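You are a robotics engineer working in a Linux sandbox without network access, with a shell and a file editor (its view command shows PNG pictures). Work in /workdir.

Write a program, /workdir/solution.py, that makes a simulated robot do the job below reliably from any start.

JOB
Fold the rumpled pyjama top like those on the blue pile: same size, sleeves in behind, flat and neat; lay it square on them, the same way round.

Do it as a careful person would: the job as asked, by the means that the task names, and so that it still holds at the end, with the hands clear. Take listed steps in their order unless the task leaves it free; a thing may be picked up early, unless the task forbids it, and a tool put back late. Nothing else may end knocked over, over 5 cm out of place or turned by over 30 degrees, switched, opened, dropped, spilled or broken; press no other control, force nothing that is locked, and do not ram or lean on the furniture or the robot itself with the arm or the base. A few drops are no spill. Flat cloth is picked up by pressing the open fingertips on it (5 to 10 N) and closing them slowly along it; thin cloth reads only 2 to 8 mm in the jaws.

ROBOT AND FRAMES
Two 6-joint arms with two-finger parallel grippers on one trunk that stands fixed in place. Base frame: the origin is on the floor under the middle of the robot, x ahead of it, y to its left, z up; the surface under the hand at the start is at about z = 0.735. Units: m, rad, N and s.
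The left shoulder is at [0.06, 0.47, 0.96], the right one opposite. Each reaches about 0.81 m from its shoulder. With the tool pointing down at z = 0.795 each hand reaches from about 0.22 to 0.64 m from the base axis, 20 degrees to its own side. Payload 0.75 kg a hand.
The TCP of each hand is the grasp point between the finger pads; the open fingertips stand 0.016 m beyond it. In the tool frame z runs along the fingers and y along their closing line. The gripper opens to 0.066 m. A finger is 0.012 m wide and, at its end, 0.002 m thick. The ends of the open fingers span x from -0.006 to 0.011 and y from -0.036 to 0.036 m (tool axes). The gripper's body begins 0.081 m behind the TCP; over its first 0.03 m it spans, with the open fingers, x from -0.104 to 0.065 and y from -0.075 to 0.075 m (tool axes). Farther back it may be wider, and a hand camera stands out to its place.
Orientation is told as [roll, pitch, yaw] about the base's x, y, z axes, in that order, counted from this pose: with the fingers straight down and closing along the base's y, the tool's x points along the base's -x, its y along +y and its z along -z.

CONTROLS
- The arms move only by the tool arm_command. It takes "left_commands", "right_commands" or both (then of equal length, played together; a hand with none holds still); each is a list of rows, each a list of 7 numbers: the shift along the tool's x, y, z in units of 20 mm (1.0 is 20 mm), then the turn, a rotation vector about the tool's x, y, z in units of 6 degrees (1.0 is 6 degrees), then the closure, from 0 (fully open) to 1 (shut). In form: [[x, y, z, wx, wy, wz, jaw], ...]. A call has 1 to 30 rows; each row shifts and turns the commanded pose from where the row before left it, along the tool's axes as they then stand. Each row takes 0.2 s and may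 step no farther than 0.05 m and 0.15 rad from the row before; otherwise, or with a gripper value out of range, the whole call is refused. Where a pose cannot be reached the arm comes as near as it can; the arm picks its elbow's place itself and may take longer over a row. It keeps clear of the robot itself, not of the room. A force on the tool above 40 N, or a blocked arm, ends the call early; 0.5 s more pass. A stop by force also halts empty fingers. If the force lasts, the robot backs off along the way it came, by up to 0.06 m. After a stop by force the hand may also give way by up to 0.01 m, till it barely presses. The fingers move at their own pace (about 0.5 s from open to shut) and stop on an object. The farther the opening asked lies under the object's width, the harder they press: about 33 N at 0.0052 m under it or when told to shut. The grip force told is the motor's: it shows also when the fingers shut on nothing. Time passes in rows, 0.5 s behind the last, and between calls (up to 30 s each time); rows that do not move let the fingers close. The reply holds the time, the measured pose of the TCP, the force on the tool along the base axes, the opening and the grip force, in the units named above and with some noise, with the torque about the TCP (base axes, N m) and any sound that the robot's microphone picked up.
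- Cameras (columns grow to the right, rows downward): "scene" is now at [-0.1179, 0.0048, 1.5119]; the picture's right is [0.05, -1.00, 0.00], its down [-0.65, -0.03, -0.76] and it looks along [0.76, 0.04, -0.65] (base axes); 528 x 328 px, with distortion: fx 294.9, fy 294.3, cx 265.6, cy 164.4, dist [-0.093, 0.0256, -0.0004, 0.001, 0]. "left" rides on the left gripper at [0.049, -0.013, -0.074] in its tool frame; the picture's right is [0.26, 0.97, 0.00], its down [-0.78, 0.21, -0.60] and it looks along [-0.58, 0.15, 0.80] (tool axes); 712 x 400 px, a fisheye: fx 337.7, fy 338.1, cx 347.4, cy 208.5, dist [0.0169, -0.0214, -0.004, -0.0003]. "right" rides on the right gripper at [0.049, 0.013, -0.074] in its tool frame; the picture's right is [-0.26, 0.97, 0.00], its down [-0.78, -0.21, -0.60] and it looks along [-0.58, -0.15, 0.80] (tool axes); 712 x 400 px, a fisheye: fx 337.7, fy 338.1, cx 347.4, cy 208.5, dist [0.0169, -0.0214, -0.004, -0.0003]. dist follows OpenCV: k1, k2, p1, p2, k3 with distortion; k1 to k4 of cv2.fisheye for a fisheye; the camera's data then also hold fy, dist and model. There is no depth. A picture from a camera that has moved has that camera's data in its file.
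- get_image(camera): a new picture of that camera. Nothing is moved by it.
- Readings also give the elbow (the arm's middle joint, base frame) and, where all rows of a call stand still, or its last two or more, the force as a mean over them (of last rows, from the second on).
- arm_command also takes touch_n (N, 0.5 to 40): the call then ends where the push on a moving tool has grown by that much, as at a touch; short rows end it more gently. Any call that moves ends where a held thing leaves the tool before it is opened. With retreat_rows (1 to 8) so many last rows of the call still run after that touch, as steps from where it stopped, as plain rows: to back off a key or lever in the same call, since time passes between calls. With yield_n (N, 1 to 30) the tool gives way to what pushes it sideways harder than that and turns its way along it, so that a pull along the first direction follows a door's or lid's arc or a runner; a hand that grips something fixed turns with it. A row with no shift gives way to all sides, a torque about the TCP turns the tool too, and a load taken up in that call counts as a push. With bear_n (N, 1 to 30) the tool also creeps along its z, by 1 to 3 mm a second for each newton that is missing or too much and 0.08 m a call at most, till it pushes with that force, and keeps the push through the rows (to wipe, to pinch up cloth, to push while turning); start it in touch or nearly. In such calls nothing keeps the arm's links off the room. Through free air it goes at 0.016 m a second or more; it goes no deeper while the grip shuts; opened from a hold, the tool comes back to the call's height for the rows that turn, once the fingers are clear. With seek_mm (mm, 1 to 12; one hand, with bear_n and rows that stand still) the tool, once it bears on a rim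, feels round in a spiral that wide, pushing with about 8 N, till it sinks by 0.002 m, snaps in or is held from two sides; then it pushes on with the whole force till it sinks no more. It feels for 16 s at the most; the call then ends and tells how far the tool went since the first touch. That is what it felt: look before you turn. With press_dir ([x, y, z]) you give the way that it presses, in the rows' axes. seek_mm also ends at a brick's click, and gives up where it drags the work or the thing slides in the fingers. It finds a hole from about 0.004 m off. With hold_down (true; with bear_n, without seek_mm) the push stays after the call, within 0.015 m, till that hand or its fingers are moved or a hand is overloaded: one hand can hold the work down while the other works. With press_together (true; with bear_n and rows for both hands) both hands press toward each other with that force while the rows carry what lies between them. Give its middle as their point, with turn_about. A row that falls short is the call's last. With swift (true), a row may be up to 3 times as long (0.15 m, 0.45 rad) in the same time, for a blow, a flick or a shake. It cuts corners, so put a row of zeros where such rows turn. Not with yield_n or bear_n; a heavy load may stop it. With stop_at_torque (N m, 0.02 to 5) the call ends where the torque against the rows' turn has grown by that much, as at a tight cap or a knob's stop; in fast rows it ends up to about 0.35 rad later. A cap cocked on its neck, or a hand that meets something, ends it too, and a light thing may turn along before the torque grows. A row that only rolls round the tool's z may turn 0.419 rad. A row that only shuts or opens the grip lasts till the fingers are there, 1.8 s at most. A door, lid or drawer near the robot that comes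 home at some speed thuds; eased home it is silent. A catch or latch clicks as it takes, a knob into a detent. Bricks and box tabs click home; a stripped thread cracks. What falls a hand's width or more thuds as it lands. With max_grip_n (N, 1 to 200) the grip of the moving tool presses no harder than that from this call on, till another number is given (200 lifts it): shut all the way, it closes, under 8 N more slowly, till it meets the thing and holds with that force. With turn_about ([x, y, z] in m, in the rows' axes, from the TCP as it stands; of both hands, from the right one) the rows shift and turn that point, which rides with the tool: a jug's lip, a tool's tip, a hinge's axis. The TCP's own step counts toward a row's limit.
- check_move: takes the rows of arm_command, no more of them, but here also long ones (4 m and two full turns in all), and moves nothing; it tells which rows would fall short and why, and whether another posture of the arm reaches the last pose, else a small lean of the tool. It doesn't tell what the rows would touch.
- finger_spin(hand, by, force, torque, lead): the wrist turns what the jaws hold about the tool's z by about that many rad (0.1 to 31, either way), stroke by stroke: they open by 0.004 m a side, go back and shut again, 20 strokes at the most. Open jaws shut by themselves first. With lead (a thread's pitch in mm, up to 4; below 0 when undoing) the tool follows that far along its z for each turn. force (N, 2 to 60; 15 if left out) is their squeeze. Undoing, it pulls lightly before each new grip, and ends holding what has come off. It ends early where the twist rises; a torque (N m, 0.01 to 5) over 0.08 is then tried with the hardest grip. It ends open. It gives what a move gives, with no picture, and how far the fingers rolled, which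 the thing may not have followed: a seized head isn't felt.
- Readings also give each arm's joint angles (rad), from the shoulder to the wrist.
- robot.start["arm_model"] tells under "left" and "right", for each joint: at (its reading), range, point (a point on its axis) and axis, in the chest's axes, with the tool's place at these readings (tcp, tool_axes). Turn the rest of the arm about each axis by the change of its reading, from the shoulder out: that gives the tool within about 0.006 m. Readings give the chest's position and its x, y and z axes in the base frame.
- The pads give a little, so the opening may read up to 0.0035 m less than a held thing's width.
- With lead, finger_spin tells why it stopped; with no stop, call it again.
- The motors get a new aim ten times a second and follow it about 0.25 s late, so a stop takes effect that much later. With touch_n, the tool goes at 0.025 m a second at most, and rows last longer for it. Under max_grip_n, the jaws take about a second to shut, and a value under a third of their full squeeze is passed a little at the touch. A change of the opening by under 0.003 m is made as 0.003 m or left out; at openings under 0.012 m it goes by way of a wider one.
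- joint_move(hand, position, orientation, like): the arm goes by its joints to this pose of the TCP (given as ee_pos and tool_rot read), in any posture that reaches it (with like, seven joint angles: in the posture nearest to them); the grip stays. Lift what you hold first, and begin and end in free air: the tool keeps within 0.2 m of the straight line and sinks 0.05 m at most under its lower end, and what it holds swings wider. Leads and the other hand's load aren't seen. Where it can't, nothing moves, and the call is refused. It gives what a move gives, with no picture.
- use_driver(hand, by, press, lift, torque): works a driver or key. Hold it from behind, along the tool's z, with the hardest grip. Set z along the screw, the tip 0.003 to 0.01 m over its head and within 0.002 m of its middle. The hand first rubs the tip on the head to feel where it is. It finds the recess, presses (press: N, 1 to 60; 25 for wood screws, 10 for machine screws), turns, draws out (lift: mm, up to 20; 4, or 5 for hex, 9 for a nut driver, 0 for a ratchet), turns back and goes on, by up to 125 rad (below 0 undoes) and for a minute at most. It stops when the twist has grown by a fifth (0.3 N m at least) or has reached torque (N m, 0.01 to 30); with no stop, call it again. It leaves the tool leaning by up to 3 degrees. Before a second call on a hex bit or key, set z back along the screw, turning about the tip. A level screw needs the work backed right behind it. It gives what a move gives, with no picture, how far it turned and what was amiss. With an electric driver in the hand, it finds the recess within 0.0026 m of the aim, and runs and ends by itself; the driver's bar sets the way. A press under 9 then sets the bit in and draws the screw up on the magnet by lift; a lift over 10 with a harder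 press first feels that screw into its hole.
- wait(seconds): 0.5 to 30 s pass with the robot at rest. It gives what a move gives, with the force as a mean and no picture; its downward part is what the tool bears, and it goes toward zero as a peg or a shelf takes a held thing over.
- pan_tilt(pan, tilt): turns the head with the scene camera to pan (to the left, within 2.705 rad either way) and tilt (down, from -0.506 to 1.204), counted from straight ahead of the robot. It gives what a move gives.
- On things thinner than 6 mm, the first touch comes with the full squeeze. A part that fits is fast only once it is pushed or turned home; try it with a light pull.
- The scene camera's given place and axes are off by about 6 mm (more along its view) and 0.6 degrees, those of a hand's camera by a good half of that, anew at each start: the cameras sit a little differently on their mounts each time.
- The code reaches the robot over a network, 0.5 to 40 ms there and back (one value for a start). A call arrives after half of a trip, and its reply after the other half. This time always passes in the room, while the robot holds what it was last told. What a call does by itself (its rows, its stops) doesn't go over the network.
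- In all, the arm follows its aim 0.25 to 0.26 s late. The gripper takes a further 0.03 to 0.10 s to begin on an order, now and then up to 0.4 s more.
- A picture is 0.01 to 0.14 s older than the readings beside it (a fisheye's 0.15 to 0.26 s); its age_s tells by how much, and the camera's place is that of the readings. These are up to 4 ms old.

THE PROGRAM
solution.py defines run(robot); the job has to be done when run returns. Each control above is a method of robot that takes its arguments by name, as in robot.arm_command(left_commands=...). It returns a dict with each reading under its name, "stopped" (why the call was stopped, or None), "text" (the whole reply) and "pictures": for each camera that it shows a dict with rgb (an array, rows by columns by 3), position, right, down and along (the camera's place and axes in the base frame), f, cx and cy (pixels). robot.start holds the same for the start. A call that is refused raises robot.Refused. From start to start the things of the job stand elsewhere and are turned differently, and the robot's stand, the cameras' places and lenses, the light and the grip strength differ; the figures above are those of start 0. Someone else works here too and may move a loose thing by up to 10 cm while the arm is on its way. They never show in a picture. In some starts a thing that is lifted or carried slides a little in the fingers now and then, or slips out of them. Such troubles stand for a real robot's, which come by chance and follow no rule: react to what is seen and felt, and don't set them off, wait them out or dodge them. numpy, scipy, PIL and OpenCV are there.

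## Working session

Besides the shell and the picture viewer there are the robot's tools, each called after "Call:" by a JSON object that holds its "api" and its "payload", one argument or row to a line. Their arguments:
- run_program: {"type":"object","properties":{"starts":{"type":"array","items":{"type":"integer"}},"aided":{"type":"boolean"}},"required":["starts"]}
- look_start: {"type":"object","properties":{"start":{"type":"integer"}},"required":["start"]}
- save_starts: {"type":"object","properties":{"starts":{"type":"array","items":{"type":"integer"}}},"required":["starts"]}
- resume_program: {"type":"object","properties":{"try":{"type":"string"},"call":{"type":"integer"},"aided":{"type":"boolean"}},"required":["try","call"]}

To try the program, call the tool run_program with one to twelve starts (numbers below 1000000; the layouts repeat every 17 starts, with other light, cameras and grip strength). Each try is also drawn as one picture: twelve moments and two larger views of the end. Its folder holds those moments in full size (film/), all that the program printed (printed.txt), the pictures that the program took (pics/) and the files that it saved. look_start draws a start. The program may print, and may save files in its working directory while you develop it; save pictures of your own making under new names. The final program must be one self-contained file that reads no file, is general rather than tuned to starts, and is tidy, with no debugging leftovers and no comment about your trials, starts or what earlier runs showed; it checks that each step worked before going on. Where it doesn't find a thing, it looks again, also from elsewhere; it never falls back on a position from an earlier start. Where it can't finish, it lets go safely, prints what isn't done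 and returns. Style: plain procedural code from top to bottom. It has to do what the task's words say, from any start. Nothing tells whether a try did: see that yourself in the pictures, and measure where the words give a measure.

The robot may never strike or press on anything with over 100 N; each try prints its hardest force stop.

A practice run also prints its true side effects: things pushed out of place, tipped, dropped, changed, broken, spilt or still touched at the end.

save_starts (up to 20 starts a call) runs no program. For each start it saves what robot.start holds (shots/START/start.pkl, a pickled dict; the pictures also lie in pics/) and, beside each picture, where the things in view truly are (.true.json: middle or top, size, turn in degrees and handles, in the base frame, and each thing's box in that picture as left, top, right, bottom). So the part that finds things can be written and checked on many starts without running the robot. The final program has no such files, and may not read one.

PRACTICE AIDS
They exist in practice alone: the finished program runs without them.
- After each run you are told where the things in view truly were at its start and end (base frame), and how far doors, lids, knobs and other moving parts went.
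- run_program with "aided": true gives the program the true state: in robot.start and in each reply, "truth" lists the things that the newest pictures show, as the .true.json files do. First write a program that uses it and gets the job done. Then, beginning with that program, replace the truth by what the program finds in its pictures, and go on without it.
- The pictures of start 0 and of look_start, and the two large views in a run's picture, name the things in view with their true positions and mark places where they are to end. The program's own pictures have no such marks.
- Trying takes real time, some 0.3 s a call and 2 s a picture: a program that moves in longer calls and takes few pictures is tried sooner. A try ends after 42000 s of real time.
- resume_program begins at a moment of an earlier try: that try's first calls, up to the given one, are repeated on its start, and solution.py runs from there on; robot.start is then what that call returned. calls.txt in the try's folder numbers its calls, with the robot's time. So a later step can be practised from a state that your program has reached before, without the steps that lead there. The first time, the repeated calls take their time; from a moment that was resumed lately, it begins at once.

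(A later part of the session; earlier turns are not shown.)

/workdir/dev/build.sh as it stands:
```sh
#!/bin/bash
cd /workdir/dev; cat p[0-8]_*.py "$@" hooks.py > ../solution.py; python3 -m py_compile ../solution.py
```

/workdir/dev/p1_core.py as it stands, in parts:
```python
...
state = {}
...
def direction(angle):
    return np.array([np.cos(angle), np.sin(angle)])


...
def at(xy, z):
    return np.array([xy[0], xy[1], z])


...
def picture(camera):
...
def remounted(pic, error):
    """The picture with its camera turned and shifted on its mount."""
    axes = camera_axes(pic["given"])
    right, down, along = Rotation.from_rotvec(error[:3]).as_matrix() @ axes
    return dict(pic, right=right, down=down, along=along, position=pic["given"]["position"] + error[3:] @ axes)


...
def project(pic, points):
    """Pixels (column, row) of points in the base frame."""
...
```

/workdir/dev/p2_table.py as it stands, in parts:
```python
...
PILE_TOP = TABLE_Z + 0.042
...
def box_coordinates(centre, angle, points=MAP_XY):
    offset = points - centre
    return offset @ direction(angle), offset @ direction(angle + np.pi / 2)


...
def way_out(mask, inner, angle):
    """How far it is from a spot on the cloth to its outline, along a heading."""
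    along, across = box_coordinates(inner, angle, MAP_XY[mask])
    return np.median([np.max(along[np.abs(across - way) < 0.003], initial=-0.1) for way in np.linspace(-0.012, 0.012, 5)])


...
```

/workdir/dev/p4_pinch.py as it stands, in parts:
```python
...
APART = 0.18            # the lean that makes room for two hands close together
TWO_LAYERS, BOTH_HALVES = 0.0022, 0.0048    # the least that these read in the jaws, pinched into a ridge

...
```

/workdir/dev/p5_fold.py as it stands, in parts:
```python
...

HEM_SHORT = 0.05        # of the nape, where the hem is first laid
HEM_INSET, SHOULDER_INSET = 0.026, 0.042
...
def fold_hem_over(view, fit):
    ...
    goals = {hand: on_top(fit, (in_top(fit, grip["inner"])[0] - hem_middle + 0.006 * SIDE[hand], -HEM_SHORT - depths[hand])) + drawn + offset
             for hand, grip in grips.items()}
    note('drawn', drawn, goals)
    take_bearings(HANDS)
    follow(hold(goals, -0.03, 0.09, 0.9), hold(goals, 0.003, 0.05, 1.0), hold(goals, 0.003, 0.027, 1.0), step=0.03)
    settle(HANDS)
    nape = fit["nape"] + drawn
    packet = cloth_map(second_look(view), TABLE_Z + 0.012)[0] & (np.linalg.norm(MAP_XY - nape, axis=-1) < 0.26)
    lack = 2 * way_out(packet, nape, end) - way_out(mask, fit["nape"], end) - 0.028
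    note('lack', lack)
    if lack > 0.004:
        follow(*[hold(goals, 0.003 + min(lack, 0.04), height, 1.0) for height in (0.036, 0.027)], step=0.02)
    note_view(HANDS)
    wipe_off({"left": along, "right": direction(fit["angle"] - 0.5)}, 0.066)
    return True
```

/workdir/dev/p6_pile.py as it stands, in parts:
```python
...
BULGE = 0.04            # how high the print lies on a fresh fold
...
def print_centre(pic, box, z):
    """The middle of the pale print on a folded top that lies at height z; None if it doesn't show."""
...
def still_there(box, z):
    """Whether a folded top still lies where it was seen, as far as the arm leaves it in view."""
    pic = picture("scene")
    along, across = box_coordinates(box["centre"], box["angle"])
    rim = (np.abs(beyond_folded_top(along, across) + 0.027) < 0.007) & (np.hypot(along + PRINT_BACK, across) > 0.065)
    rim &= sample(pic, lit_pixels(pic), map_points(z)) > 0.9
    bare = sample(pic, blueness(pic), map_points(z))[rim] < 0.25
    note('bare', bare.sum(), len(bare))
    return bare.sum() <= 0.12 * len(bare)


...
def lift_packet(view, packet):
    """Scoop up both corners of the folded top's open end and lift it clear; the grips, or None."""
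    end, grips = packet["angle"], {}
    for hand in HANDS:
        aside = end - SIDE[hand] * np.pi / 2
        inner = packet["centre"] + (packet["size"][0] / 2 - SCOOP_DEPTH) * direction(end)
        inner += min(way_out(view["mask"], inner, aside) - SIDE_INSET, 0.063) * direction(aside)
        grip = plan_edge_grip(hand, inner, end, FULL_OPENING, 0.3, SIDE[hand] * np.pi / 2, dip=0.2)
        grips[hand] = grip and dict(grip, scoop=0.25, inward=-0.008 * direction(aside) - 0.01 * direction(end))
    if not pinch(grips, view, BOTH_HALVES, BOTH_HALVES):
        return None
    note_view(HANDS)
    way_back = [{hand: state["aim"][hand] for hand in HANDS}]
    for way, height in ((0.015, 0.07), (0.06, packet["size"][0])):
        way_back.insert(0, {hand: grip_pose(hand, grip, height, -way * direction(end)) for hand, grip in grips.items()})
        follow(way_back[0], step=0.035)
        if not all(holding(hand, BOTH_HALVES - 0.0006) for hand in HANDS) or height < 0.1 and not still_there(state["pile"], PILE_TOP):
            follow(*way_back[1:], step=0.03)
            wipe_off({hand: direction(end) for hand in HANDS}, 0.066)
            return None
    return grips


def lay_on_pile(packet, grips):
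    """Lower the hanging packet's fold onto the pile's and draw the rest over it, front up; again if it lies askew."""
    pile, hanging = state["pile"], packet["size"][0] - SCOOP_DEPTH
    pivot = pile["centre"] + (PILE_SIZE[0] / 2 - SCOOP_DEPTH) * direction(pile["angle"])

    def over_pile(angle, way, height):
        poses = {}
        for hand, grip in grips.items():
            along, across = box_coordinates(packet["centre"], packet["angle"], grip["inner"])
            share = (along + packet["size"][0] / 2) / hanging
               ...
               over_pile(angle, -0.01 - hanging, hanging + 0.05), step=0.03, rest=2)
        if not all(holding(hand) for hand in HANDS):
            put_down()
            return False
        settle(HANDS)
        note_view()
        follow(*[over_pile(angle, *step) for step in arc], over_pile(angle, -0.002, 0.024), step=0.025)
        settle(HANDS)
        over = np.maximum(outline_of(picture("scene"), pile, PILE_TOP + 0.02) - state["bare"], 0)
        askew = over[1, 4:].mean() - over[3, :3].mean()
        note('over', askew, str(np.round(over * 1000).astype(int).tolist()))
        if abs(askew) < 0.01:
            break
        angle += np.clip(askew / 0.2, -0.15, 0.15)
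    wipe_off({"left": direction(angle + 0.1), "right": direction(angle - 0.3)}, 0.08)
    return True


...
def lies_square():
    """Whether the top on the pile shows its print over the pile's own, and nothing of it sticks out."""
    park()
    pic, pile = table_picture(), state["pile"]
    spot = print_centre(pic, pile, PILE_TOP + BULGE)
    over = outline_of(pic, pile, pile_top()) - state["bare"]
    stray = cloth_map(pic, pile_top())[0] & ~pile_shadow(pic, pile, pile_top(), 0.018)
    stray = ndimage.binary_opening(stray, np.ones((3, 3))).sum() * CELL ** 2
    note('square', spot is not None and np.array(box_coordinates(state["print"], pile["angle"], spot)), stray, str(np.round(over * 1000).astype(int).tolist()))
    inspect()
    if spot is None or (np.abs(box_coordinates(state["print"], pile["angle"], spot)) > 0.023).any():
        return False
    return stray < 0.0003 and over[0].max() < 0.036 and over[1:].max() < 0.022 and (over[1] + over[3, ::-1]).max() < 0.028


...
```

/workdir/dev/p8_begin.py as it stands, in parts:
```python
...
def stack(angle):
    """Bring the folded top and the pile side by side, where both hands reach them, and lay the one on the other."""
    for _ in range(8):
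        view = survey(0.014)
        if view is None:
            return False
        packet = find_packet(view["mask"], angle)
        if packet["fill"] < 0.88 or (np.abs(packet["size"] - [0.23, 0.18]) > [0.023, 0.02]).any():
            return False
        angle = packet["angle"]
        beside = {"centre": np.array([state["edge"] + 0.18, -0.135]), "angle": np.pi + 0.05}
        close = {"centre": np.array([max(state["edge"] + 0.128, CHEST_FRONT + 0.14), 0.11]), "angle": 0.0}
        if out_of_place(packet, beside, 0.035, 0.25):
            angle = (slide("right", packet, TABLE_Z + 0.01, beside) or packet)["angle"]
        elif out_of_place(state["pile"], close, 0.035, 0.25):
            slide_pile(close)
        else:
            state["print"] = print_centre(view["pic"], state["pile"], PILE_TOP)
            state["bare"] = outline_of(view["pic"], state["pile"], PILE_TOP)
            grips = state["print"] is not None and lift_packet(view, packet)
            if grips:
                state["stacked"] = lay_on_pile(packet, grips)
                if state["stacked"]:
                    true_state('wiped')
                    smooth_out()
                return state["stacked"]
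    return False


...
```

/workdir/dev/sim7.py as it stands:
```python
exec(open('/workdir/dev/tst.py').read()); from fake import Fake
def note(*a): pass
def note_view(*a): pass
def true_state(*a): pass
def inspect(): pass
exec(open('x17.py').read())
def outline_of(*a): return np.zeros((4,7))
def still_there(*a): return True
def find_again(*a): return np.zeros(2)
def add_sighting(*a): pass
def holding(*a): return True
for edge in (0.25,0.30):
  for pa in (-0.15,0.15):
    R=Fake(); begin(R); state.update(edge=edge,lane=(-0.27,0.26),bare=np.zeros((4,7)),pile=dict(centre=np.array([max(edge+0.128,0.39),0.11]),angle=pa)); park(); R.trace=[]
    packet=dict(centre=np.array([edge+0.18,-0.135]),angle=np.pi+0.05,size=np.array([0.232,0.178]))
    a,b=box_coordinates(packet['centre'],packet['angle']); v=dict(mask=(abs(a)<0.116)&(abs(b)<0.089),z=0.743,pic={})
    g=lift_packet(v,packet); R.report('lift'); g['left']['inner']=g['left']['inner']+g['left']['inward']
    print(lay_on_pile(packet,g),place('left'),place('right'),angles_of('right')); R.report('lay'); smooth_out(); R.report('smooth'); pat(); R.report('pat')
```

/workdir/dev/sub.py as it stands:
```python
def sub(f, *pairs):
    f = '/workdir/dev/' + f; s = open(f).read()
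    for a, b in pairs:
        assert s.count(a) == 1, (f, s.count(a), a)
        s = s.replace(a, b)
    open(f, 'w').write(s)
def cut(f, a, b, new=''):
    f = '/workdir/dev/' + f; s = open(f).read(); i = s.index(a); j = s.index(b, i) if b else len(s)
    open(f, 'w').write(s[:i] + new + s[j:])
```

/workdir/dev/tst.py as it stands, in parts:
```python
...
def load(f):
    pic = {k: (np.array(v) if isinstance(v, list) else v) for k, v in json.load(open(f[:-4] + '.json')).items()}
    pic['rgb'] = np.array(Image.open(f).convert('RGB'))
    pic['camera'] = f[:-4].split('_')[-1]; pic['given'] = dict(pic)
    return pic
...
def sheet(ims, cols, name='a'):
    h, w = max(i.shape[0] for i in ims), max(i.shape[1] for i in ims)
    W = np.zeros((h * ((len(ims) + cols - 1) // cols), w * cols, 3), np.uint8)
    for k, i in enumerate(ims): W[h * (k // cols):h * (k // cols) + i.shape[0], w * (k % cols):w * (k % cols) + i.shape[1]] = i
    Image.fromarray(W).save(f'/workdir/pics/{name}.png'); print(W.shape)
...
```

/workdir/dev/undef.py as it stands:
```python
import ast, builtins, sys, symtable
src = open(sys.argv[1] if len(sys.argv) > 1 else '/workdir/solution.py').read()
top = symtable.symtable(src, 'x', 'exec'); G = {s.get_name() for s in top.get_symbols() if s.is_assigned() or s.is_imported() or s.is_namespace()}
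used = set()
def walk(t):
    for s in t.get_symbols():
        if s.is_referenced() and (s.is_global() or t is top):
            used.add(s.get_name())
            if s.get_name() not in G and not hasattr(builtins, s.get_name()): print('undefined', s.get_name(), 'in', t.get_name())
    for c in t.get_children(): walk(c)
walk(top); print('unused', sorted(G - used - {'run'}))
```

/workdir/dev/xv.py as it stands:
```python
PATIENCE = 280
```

```bash
cd /workdir/dev; cat tst.py ly.py; grep -B3 " over " ../runs/048_start120/log.txt | cut -c1-200
```

```text
import sys, json, glob, pickle, numpy as np, cv2
from PIL import Image
np.set_printoptions(precision=3, suppress=True, linewidth=200)
for _f in sorted(glob.glob('/workdir/dev/p[0-9]_*.py')): exec(compile(open(_f).read(), _f, 'exec'))
def load(f):
    pic = {k: (np.array(v) if isinstance(v, list) else v) for k, v in json.load(open(f[:-4] + '.json')).items()}
    pic['rgb'] = np.array(Image.open(f).convert('RGB'))
    pic['camera'] = f[:-4].split('_')[-1]; pic['given'] = dict(pic)
    return pic
def setup(start):
    st = pickle.load(open(f'/workdir/shots/{start}/start.pkl', 'rb'))
    state.update(cast={}, mount=np.zeros(6), sightings=[])
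    P = {}
    for c, p in st['pictures'].items():
        P[c] = dict(p, camera=c); learn_table_colour(P[c])
    return P
def sheet(ims, cols, name='a'):
    h, w = max(i.shape[0] for i in ims), max(i.shape[1] for i in ims)
    W = np.zeros((h * ((len(ims) + cols - 1) // cols), w * cols, 3), np.uint8)
    for k, i in enumerate(ims): W[h * (k // cols):h * (k // cols) + i.shape[0], w * (k % cols):w * (k % cols) + i.shape[1]] = i
    Image.fromarray(W).save(f'/workdir/pics/{name}.png'); print(W.shape)
def outline(img, m, col=(255, 0, 0)):
    img = np.ascontiguousarray(img).astype(np.uint8)
    cv2.drawContours(img, cv2.findContours(m.astype(np.uint8), cv2.RETR_LIST, cv2.CHAIN_APPROX_NONE)[0], -1, col, 1)
    return img
import re, os
def pics_of(run):
    """[(name, truth 5x3 or None)] from a run's log"""
    out = []
    for l in open(run + '/log.txt'):
        m = re.search(r"pic \['(\w+)'\](.*)", l)
        if m:
            nums = [float(x) for x in re.findall(r'-?\d+\.?\d*', m.group(2))]
            out.append((m.group(1), np.array(nums[:15]).reshape(5, 3) if len(nums) >= 15 else None))
    return out
def setup_run(run):
    state.update(cast={}, mount=np.zeros(6), sightings=[])
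    for c in ('scene', 'left', 'right'): learn_table_colour(load(f'{run}/pics/000_{c}.png'))
COL = [(255,0,0),(255,128,0),(0,255,0),(255,255,0),(255,0,255)]
def marked(pic, T, gain=1.0):
    im = np.clip(pic['rgb'] * gain, 0, 255).astype(np.uint8).copy()
    if T is not None:
        for k, q in enumerate(project(pic, T)): cv2.circle(im, tuple(int(v) for v in q), 2 if pic['camera'] == 'scene' else 5, COL[k], -1)
    return im
def top_view(pic, T=None, z=0.74, x=(0.2, 0.8), y=(-0.4, 0.3), cell=0.00125):
    g = np.stack(np.meshgrid(np.arange(x[1], x[0], -cell), np.arange(y[1], y[0], -cell), [z], indexing='ij'), -1)[:, :, 0]
    im = sample(pic, pic['rgb'], g); im = np.clip(im * min(2.2, 200 / np.percentile(im, 85)), 0, 255).astype(np.uint8)
    if T is not None:
        for k, q in enumerate(T): cv2.circle(im, (int((y[1] - q[1]) / cell), int((x[1] - q[0]) / cell)), 3, COL[k], -1)
    return im
def map_image(pic, z=0.738, points=None):
    im = sample(pic, pic['rgb'], map_points(z) if points is None else points)
    return np.clip(im * min(2.5, 200 / np.percentile(im, 88)), 0, 255).astype(np.uint8)
def cellxy(p): return np.round((np.asarray(p)[..., ::-1] - MAP_XY[0, 0, ::-1]) / CELL).astype(np.int32)
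def draw_fit(im, fit, folded=(), col=(255, 0, 0)):
    cv2.polylines(im, [cellxy(on_top(fit, [(s * a, b) for s in (1, -1) for (a, b), _ in half_shape(s, folded)[::s]]))], True, col, 1)
def upright(im, text=''):
    im = np.ascontiguousarray(im[::-1, ::-1][50:, 130:520])
    for k, t in enumerate(text.split('\n')): cv2.putText(im, t, (3, 13 + 14 * k), 0, 0.42, (0, 0, 0))
    return im
def shows(fit): return f"{fit['score']:.2f} s{fit['scale'].round(2)}\n" + '\n'.join(' '.join(f"{n[:3]}{fit['shows'].get((n, s), 0):.1f}" for n in ('neck', 'shoulder', 'sleeve', 'side', 'hem')) for s in (1, -1))

def run_view(run, name, z=0.738):
    state.update(pickle.load(open(run + '/state.pkl', 'rb')))
    pic = remounted(load(f'{run}/pics/{name}.png'), state['mount'])
    mask, blue = cloth_map(pic, z); hidden = pile_shadow(pic, state['pile'], z, 0.012)
    mask = largest(ndimage.binary_opening(mask & ~hidden, np.ones((3, 3))))
    return dict(pic=pic, mask=mask, print=print_map(mask, blue), hidden=hidden, z=z)
# ly.py RUN... : lays with the left hand holding: where it is in the fit, truth
import re,sys,glob,numpy as np
names=['hemA','hemB','slvA','slvB','nape']
for r in sys.argv[1:]:
  for run in sorted(glob.glob(f'/workdir/runs/{int(r):03d}_start*')):
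    armed=False; line=None; pos={}
    for l in open(run+'/log.txt'):
        for m in re.finditer(r' ([lr])\[([^\]]*)\] e\[',l): pos[m.group(1)]=np.array([float(x) for x in m.group(2).split()])
        m=re.search(r"pic \['(\w+_scene)'\](.*)",l)
        if m:
            nums=[float(x) for x in re.findall(r'-?\d+\.?\d*',m.group(2).split('pile')[0])]
            if len(nums)>=15: T=np.array(nums[:15]).reshape(5,3)
        if re.search(r'< lay_out.*-> right',l): armed=True
        m=re.search(r' fit (\S+) \[(.*?)\] (\S+)',l)
        if m and line: print(line,'next',m.group(1),'SP' if sp else ''); line=None
        if '< spread' in l: sp='True' in l
        if m and armed:
            armed=False; sp=False; n=np.array(m.group(2).split(),float); a=np.radians(float(m.group(3))); d=pos['l'][:2]-n
            sh=dict(re.findall(r'(\w+-?1):(\S+)',l))
            line=f"{run[14:]:13s} t{l.split()[0][:-2]:4s} {m.group(1)} ang {m.group(3):4s} hand {d@[-np.sin(a),np.cos(a)]:6.3f} {d@[np.cos(a),np.sin(a)]:6.3f} sho{sh['sho1']} sle{sh['sle1']} sid{sh['sid1']} nec{sh['nec1']}/{sh['nec-1']} | {names[np.linalg.norm(T-pos['l'],axis=1).argmin()]} far {names[2+T[2:4,0].argmax()]} nape err {np.linalg.norm(T[4,:2]-n)*1000:.0f}"
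    if line: print(line)
 217.2  2319   #134 14  l[0.427 0.173 0.818] e[ 0. -7.  1.] F[-10.   6.   2.] w5.0 q4=0.2 r[0.412 0.035 0.817] e[-1.  5.  3.] F[-17. -19.   1.] w5.3 q4=0.1
 218.0  2345   #135 1  l[0.426 0.179 0.817] e[-0. -1.  1.] F[ 12. -10.  -4.] w5.0 q4=0.2 r[0.411 0.032 0.815] e[-2.  1.  2.] F[16. 24. -2.] w5.3 q4=0.1
 218.0  2346   #136 pic ['158_scene'] [[0.435, 0.133, 0.797], [0.412, 0.055, 0.804], [0.375, 0.132, 0.787], [0.397, 0.058, 0.785]] [0.41, 0.091, 0.806] 0.23 pile (0.395, 0.091, 0.766, 4.0) (0.407, 0.0
 218.0  2346 over 0.024804378950045957 [[0, 0, 0, 0, 0, 0, 0], [0, 4, 10, 17, 20, 25, 30], [20, 22, 22, 23, 25, 27, 10], [0, 0, 0, 0, 0, 0, 0]]
--
 225.8  2533   #140 14  l[0.419 0.173 0.814] e[ 1. -5. -2.] F[-11.   6.   3.] w5.0 q4=0.2 r[0.419 0.029 0.813] e[-0.  0.  0.] F[-14. -16.   4.] w5.3 q4=0.2
 226.6  2553   #141 1  l[0.417 0.178 0.817] e[-1. -0.  1.] F[ 10. -10.  -4.] w5.0 q4=0.2 r[0.42  0.03  0.814] e[1. 1. 1.] F[-16. -16.   4.] w5.3 q4=0.2
 226.6  2554   #142 pic ['164_scene'] [[0.431, 0.134, 0.797], [0.42, 0.053, 0.803], [0.368, 0.122, 0.782], [0.397, 0.052, 0.785]] [0.412, 0.088, 0.806] 0.22 pile (0.405, 0.093, 0.766, 5.0) (0.416, 0.1
 226.6  2554 over 0.013418845334369786 [[0, 0, 0, 0, 0, 0, 0], [0, 1, 4, 9, 12, 14, 14], [24, 24, 24, 22, 22, 22, 23], [0, 0, 0, 0, 0, 0, 0]]
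--
 233.8  2681   #145 14  l[0.416 0.172 0.814] e[ 3. -5. -2.] F[-8.  5.  4.] w5.0 q4=0.2 r[0.424 0.03  0.814] e[0. 2. 1.] F[-16. -17.   3.] w5.3 q4=0.2
 234.6  2694   #146 1  l[0.412 0.176 0.819] e[-1. -0.  2.] F[ 11. -10.  -5.] w4.7 q4=0.2 r[0.424 0.028 0.815] e[0. 0. 2.] F[15. 18. -3.] w5.3 q4=0.2
 234.6  2695   #147 pic ['169_scene'] [[0.429, 0.133, 0.799], [0.422, 0.052, 0.804], [0.365, 0.119, 0.781], [0.4, 0.052, 0.786]] [0.412, 0.086, 0.807] 0.22 pile (0.406, 0.094, 0.766, 5.0) (0.417, 0.10
 234.6  2695 over 0.006605493588681852 [[0, 0, 0, 0, 0, 0, 0], [0, 0, 5, 6, 8, 9, 9], [26, 25, 24, 22, 19, 19, 18], [3, 2, 0, 0, 0, 0, 0]]
```

```bash
cd /workdir/dev; cat > hp.py <<'EOF'
# hp.py RUN... : print offset while the packet is still held on the pile
from tst import *
ims=[]
for r in sys.argv[1:]:
  for run in sorted(glob.glob(f'/workdir/runs/{int(r):03d}_start*')):
    if not os.path.exists(run+'/state.pkl'): continue
    state.update(pickle.load(open(run + '/state.pkl', 'rb')))
    last=None; pile=None
    for l in open(run+'/log.txt'):
        m=re.search(r"pic \['(\w+_scene)'\]",l)
        if m: last=m.group(1)
        m=re.search(r" fine .*'centre': array\(\[(.*?)\]\), 'angle': (?:np.float64\()?([-\d.e]+)",l)
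        if m: pile=dict(centre=np.array([float(x) for x in m.group(1).split(',')]),angle=float(m.group(2))); ppic=last
        if ' over ' in l and '[[' in l:
            p0=remounted(load(f'{run}/pics/{ppic}.png'),state['mount']); p1=remounted(load(f'{run}/pics/{last}.png'),state['mount'])
            a=print_centre(p0,pile,PILE_TOP); b=print_centre(p1,pile,PILE_TOP+BULGE)
            print(run[14:],l.split()[0],None if b is None else np.array(box_coordinates(a,pile['angle'],b)))
            c=project(p1,at(pile['centre'],0.78)).astype(int)
            im=cv2.resize(p1['rgb'][c[1]-60:c[1]+50,c[0]-60:c[0]+60],None,fx=2.2,fy=2.2,interpolation=cv2.INTER_CUBIC)
            im=np.clip(im*min(2.2,200/np.percentile(im,85)),0,255).astype(np.uint8); cv2.putText(im,run[18:],(3,13),0,0.42,(255,0,0)); ims.append(im)
        if ' square ' in l: print('      square',l.split('square')[1][:18])
sheet(ims,5)
EOF
python3 hp.py 46 47 48
```

```text
046_start85 197.6 [-0.015  0.018]
      square  [-0.002  0.017] 0
046_start87 211.4 [-0.021 -0.006]
      square  [ 0.002 -0.014] 0
047_start106 202.4 [-0.     0.003]
      square  [-0.006  0.004] 0
047_start86 202.5 [0.    0.011]
      square  [-0.003  0.01 ] 0
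047_start94 202.3 [ 0.006 -0.001]
      square  [ 0.002 -0.001] 0
047_start96 206.3 [-0.005  0.012]
      square  [-0.005  0.011] 0
048_start120 218.0 [-0.028  0.027]
048_start120 226.6 [-0.032  0.01 ]
048_start120 234.6 [-0.031  0.004]
      square  [-0.035  0.005] 0
048_start122 251.2 [-0.007  0.011]
      square  [-0.013  0.008] 0
048_start124 222.7 [0.    0.017]
048_start124 231.2 [-0.001  0.011]
      square  [-0.007  0.009] 0
048_start126 265.8 [0.032 0.03 ]
      square  [0.033 0.025] 0.0
048_start134 220.2 [ 0.007 -0.014]
048_start134 228.7 [ 0.003 -0.006]
      square  [-0.003 -0.009] 0
(726, 1320, 3)
```

View /workdir/pics/a.png

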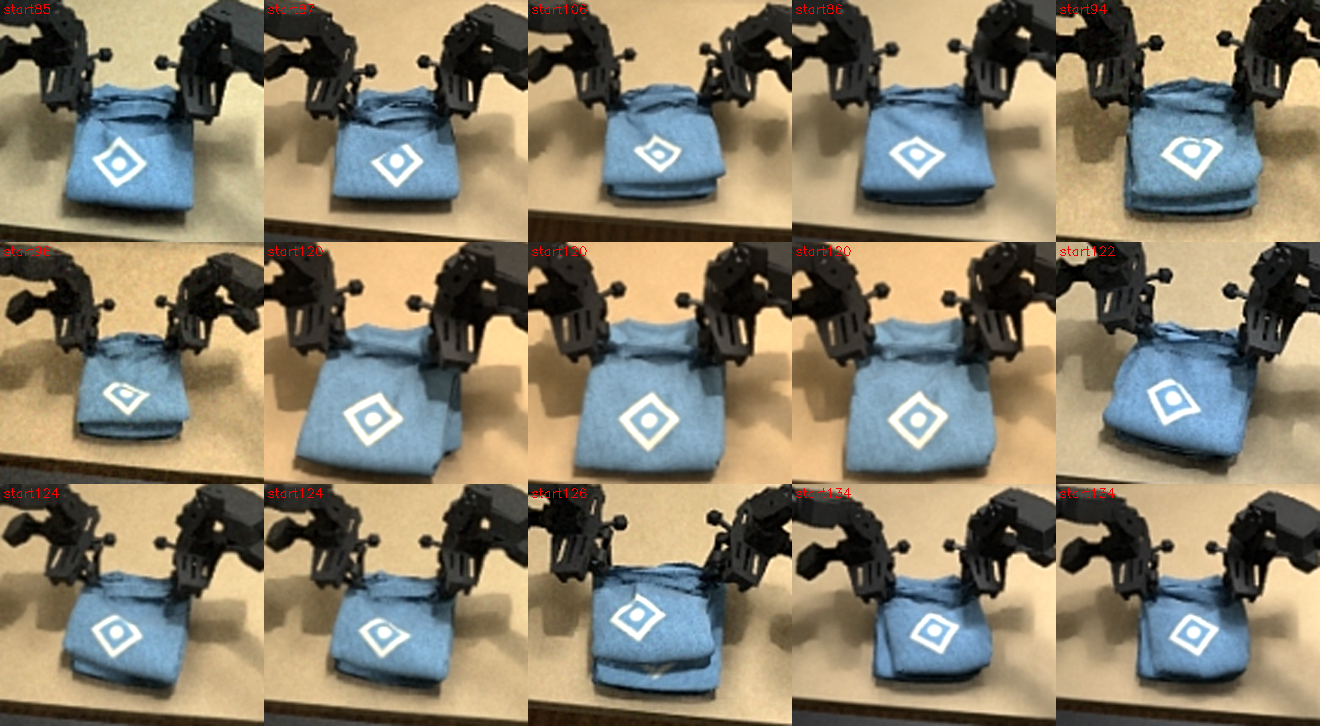

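```bash
cd /workdir/dev; cat > /tmp/e.py <<'EOF'
from sub import *
sub('p5_fold.py', ("HEM_SHORT = 0.05 ", "HEM_SHORT = 0.041"), ("way_out(mask, fit[\"nape\"], end) - 0.028", "way_out(mask, fit[\"nape\"], end) - 0.018"))
sub('p4_pinch.py', ("0.0022, 0.0048 ", "0.0022, 0.0054 "))
sub('p8_begin.py', ("[0.23, 0.18]) > [0.023, 0.02]", "[0.227, 0.18]) > [0.022, 0.02]"))
sub('p6_pile.py', ("BOTH_HALVES - 0.0006", "BOTH_HALVES - 0.0005"),
("again if it lies askew.", "again if it lies amiss."),
('''        over = np.maximum(outline_of(picture("scene"), pile, PILE_TOP + 0.02) - state["bare"], 0)
''', '''        pic = picture("scene")
        over = np.maximum(outline_of(pic, pile, PILE_TOP + 0.02) - state["bare"], 0)
'''),
('''        note('over', askew, str(np.round(over * 1000).astype(int).tolist()))
        if abs(askew) < 0.01:
            break
''', '''        spot = print_centre(pic, pile, PILE_TOP + BULGE)
        ahead = 0.0 if spot is None else (spot - state["print"]) @ direction(angle)
        note('over', round(askew, 3), round(ahead, 3), str(np.round(over * 1000).astype(int).tolist()))
        if abs(askew) < 0.01 and abs(ahead) < 0.013:
            break
        pivot = pivot - np.clip(ahead, -0.035, 0.035) * direction(angle)
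'''))
EOF
PYTHONPATH=. python3 /tmp/e.py; cat hm.py; python3 hm.py 44 45 46 47 48 2>&1 | cut -c1-220
```

```text
# hm.py RUN... : hem-to-nape on the table before the scoop, lack, packet size, jaws
import re,sys,glob,numpy as np
for r in sys.argv[1:]:
  for run in sorted(glob.glob(f'/workdir/runs/{int(r):03d}_start*')):
    L=open(run+'/log.txt').read().split('\n'); out=None; jaws=[]
    for l in L:
        m=re.search(r"pic \['(\w+_scene)'\](.*)",l)
        if m:
            nums=[float(x) for x in re.findall(r'-?\d+\.?\d*',m.group(2).split('pile')[0])]
            if len(nums)>=15: T=np.array(nums[:15]).reshape(5,3)
        m=re.search(r' lack (\S+)',l)
        if m: lack=float(m.group(1))
        m=re.search(r'find_packet.*centre:\[(.*?)\], angle:(\S+), size:\[(.*?)\]',l)
        if m:
            c=np.array(m.group(1).split(),float); a=float(m.group(2)); s=np.array(m.group(3).split(),float); d=np.array([np.cos(a),np.sin(a)])
            q=s[0]/2-(T[:,:2]-c)@d; jaws=[]
            out=f'{run[14:]:13s} lack {lack*1000:4.0f} L {s[0]*1000:.0f} W {s[1]*1000:.0f} nape {q[4]*1000:3.0f} hem-nape {(q[0]-q[4])*1000:3.0f} {(q[1]-q[4])*1000:3.0f}'
        if out and re.search(r'#\d+ 14 ',l): jaws+=[h+w for h,w in re.findall(r' ([lr])\[[^\]]*\] e\[[^\]]*\] F\[[^\]]*\] w(-?[\d.]+)',l) if float(w)<30]
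        if '< lift_packet' in l: print(out,*jaws,'None' if l.endswith('None') else '')
        m=re.search(r'TRUE laid.*corners (.*) neck (.*) hem (\[.*?\]) (\[.*?\])',l)
        if m and out:
            C,n,h1,h2=map(eval,m.groups()); print('        pile: fold-nape',n[0]-(C[0][0]+C[1][0])//2,'hem-nape',n[0]-h1[0],n[0]-h2[0], 'fold',(C[0][0]+C[1][0])//2)
044_start69   lack   -0 L 219 W 178 nape   5 hem-nape  23  20 l8.1 
        pile: fold-nape 198 hem-nape 2 0 fold -120
044_start72   lack   11 L 221 W 190 nape   3 hem-nape  42  22 l8.3 r4.5 r4.2 None
044_start72   lack   11 L 214 W 190 nape   0 hem-nape  32  18 l8.0 None
044_start72   lack   11 L 212 W 190 nape   1 hem-nape  28  17 l7.4 r4.5 r4.2 None
044_start72   lack   11 L 212 W 191 nape   2 hem-nape  27  17 l8.3 r4.2 r4.2 None
        pile: fold-nape -11 hem-nape -29 -15 fold -91
044_start74   lack    5 L 225 W 174 nape  -2 hem-nape  41  32 l7.7 r6.5 
        pile: fold-nape 144 hem-nape 21 29 fold -49
044_start76   lack   16 L 230 W 172 nape   4 hem-nape  42  24 l7.9 
        pile: fold-nape 194 hem-nape 8 8 fold -109
044_start78   lack    0 L 223 W 168 nape   1 hem-nape  27  33 l7.1 r7.5 
        pile: fold-nape 201 hem-nape 6 23 fold -119
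044_start79   lack   19 L 227 W 173 nape   0 hem-nape  39  31 l7.3 r7.7 
        pile: fold-nape 201 hem-nape 29 21 fold -127
045_start81   lack    1 L 227 W 169 nape   6 hem-nape  20  27 l6.8 r8.6 
        pile: fold-nape 195 hem-nape -3 4 fold -110
045_start82   lack   -4 L 213 W 177 nape   3 hem-nape  25  16 l7.3 r8.6 
        pile: fold-nape 176 hem-nape -8 -10 fold -99
045_start83   lack    7 L 233 W 169 nape  -0 hem-nape  58  38 l4.3 r6.5 l4.6 None
045_start83   lack    7 L 218 W 168 nape  -3 hem-nape  46  26 l4.9 r8.1 
        pile: fold-nape 187 hem-nape 43 21 fold -91
045_start84   lack  -16 L 219 W 180 nape  -3 hem-nape  29  19 l7.8 r7.4 
        pile: fold-nape 182 hem-nape -3 4 fold -92
046_start85   lack   16 L 233 W 178 nape   6 hem-nape  36  43 l8.5 r7.5 
        pile: fold-nape 210 hem-nape 20 36 fold -124
046_start87   lack    4 L 229 W 179 nape   1 hem-nape  43  37 l8.9 r8.5 
        pile: fold-nape 199 hem-nape 33 21 fold -120
046_start89   lack   -6 L 215 W 181 nape  10 hem-nape  44  19 l4.6 r12.3 l4.6 None
        pile: fold-nape -13 hem-nape -72 -8 fold -35
        pile: fold-nape 38 hem-nape -120 -64 fold -208
047_start106  lack    9 L 220 W 188 nape  -3 hem-nape  34  27 l7.3 r8.8 
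        pile: fold-nape 190 hem-nape 3 6 fold -96
047_start86   lack   19 L 223 W 175 nape  -0 hem-nape  38  44 l5.9 r8.1 
        pile: fold-nape 191 hem-nape 18 12 fold -107
047_start94   lack    2 L 233 W 169 nape   0 hem-nape  48  33 l7.6 r8.8 
        pile: fold-nape 194 hem-nape 19 6 fold -100
047_start96   lack    3 L 222 W 179 nape   4 hem-nape  45  29 l7.0 r8.1 
        pile: fold-nape 191 hem-nape 19 0 fold -97
048_start120  lack   17 L 234 W 185 nape  -2 hem-nape  50  49 l6.5 r4.5 r4.5 r16.8 
        pile: fold-nape 198 hem-nape 33 30 fold -138
048_start122  lack   -1 L 230 W 182 nape  -5 hem-nape  73  33 l7.5 r6.6 
        pile: fold-nape 200 hem-nape 38 20 fold -110
048_start124  lack    3 L 229 W 183 nape  -1 hem-nape  33  34 l7.2 r8.8 
        pile: fold-nape 196 hem-nape 23 16 fold -110
048_start126  lack    7 L 240 W 186 nape  13 hem-nape  48  71 l7.8 r6.0 
        pile: fold-nape 199 hem-nape 85 55 fold -81
048_start128  lack   15 L 235 W 179 nape   4 hem-nape  66  46 l4.4 r5.8 l4.4 l4.4 None
048_start128  lack   15 L 228 W 187 nape   2 hem-nape  63  50 l2.4 r8.8 l3.1 l3.7 None
048_start128  lack   15 L 230 W 187 nape   4 hem-nape  80  50 l2.0 r9.2 l2.7 l4.1 None
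048_start128  lack   15 L 225 W 186 nape   6 hem-nape  70  43 l1.7 r9.5 l3.1 l3.1 None
        pile: fold-nape -2 hem-nape -81 -28 fold -77
048_start134  lack   18 L 237 W 170 nape   0 hem-nape  65  43 l4.8 r8.3 l5.1 
        pile: fold-nape 193 hem-nape 70 18 fold -114
```

```bash
cd /workdir/dev; cat > final.py <<'EOF'
# builds the final file: the parts without the development lines
import glob, re, ast, sys
src = ''.join(open(f).read() for f in sorted(glob.glob('/workdir/dev/p[0-8]_*.py')))
lines = [l for l in src.split('\n') if not re.match(r'\s*(note|note_view|tell|inspect|true_state)\(', l)]
out = '\n'.join(lines)
ast.parse(out)
open(sys.argv[1] if len(sys.argv) > 1 else '/workdir/solution.py', 'w').write(out)
print(len(lines), 'lines; longest', max(map(len, lines)), '; over 130:', sum(len(l) > 130 for l in lines), '; over 120:', sum(len(l) > 120 for l in lines))
EOF
python3 final.py /tmp/final.py; grep -n "note\|truth\|tell(" /tmp/final.py; echo "PATIENCE = 560" > xv.py; ./build.sh xt.py xv.py; python3 undef.py; python3 sim7.py 2>&1 | tail -8
```

```text
1529 lines; longest 156 ; over 130: 14 ; over 120: 40
unused ['side_view', 'ticket']
lay                        t 28.3 elbow=0.438l@17.3 q5=0.840l@17.3 q4=0.218r@21.1 q6=2.857r@21.1 low=0.106r@21.1 wall=0.343l@17.3 q2=1.418l@17.3
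smooth                     t 44.7 elbow=0.499r@28.3 q5=0.813r@28.3 q4=0.216r@28.3 q6=2.342r@28.3 low=0.143l@41.7 wall=0.314l@32.2 q2=2.194r@28.3
pat                        t 58.1 elbow=0.370l@44.7 q5=0.901l@46.2 q4=0.116l@44.7 q6=0.787l@57.0 low=0.149l@46.2 wall=0.247l@44.7 q2=1.095l@44.7
lift                       t 17.3 elbow=0.522l@2.5 q5=0.249r@11.2 q4=0.408l@7.9 q6=2.881l@7.9 low=0.027l@7.9 wall=0.546l@2.5 q2=2.147l@2.5
True [0.529 0.198 0.907] [0.561 0.028 0.908] [ 0.772  0.394 -2.413]
lay                        t 28.1 elbow=0.429l@17.3 q5=0.768r@24.9 q4=0.742r@24.9 q6=2.573l@17.3 low=0.050r@24.9 wall=0.355l@27.0 q2=1.394l@17.3
smooth                     t 44.1 elbow=0.494r@28.1 q5=0.625r@28.1 q4=0.733r@28.1 q6=2.167l@31.8 low=0.147l@41.1 wall=0.343l@31.8 q2=2.205r@28.1
pat                        t 57.5 elbow=0.359l@44.1 q5=0.919l@45.6 q4=0.120l@44.1 q6=1.095l@56.4 low=0.149l@45.6 wall=0.233l@44.1 q2=1.068l@44.1
```

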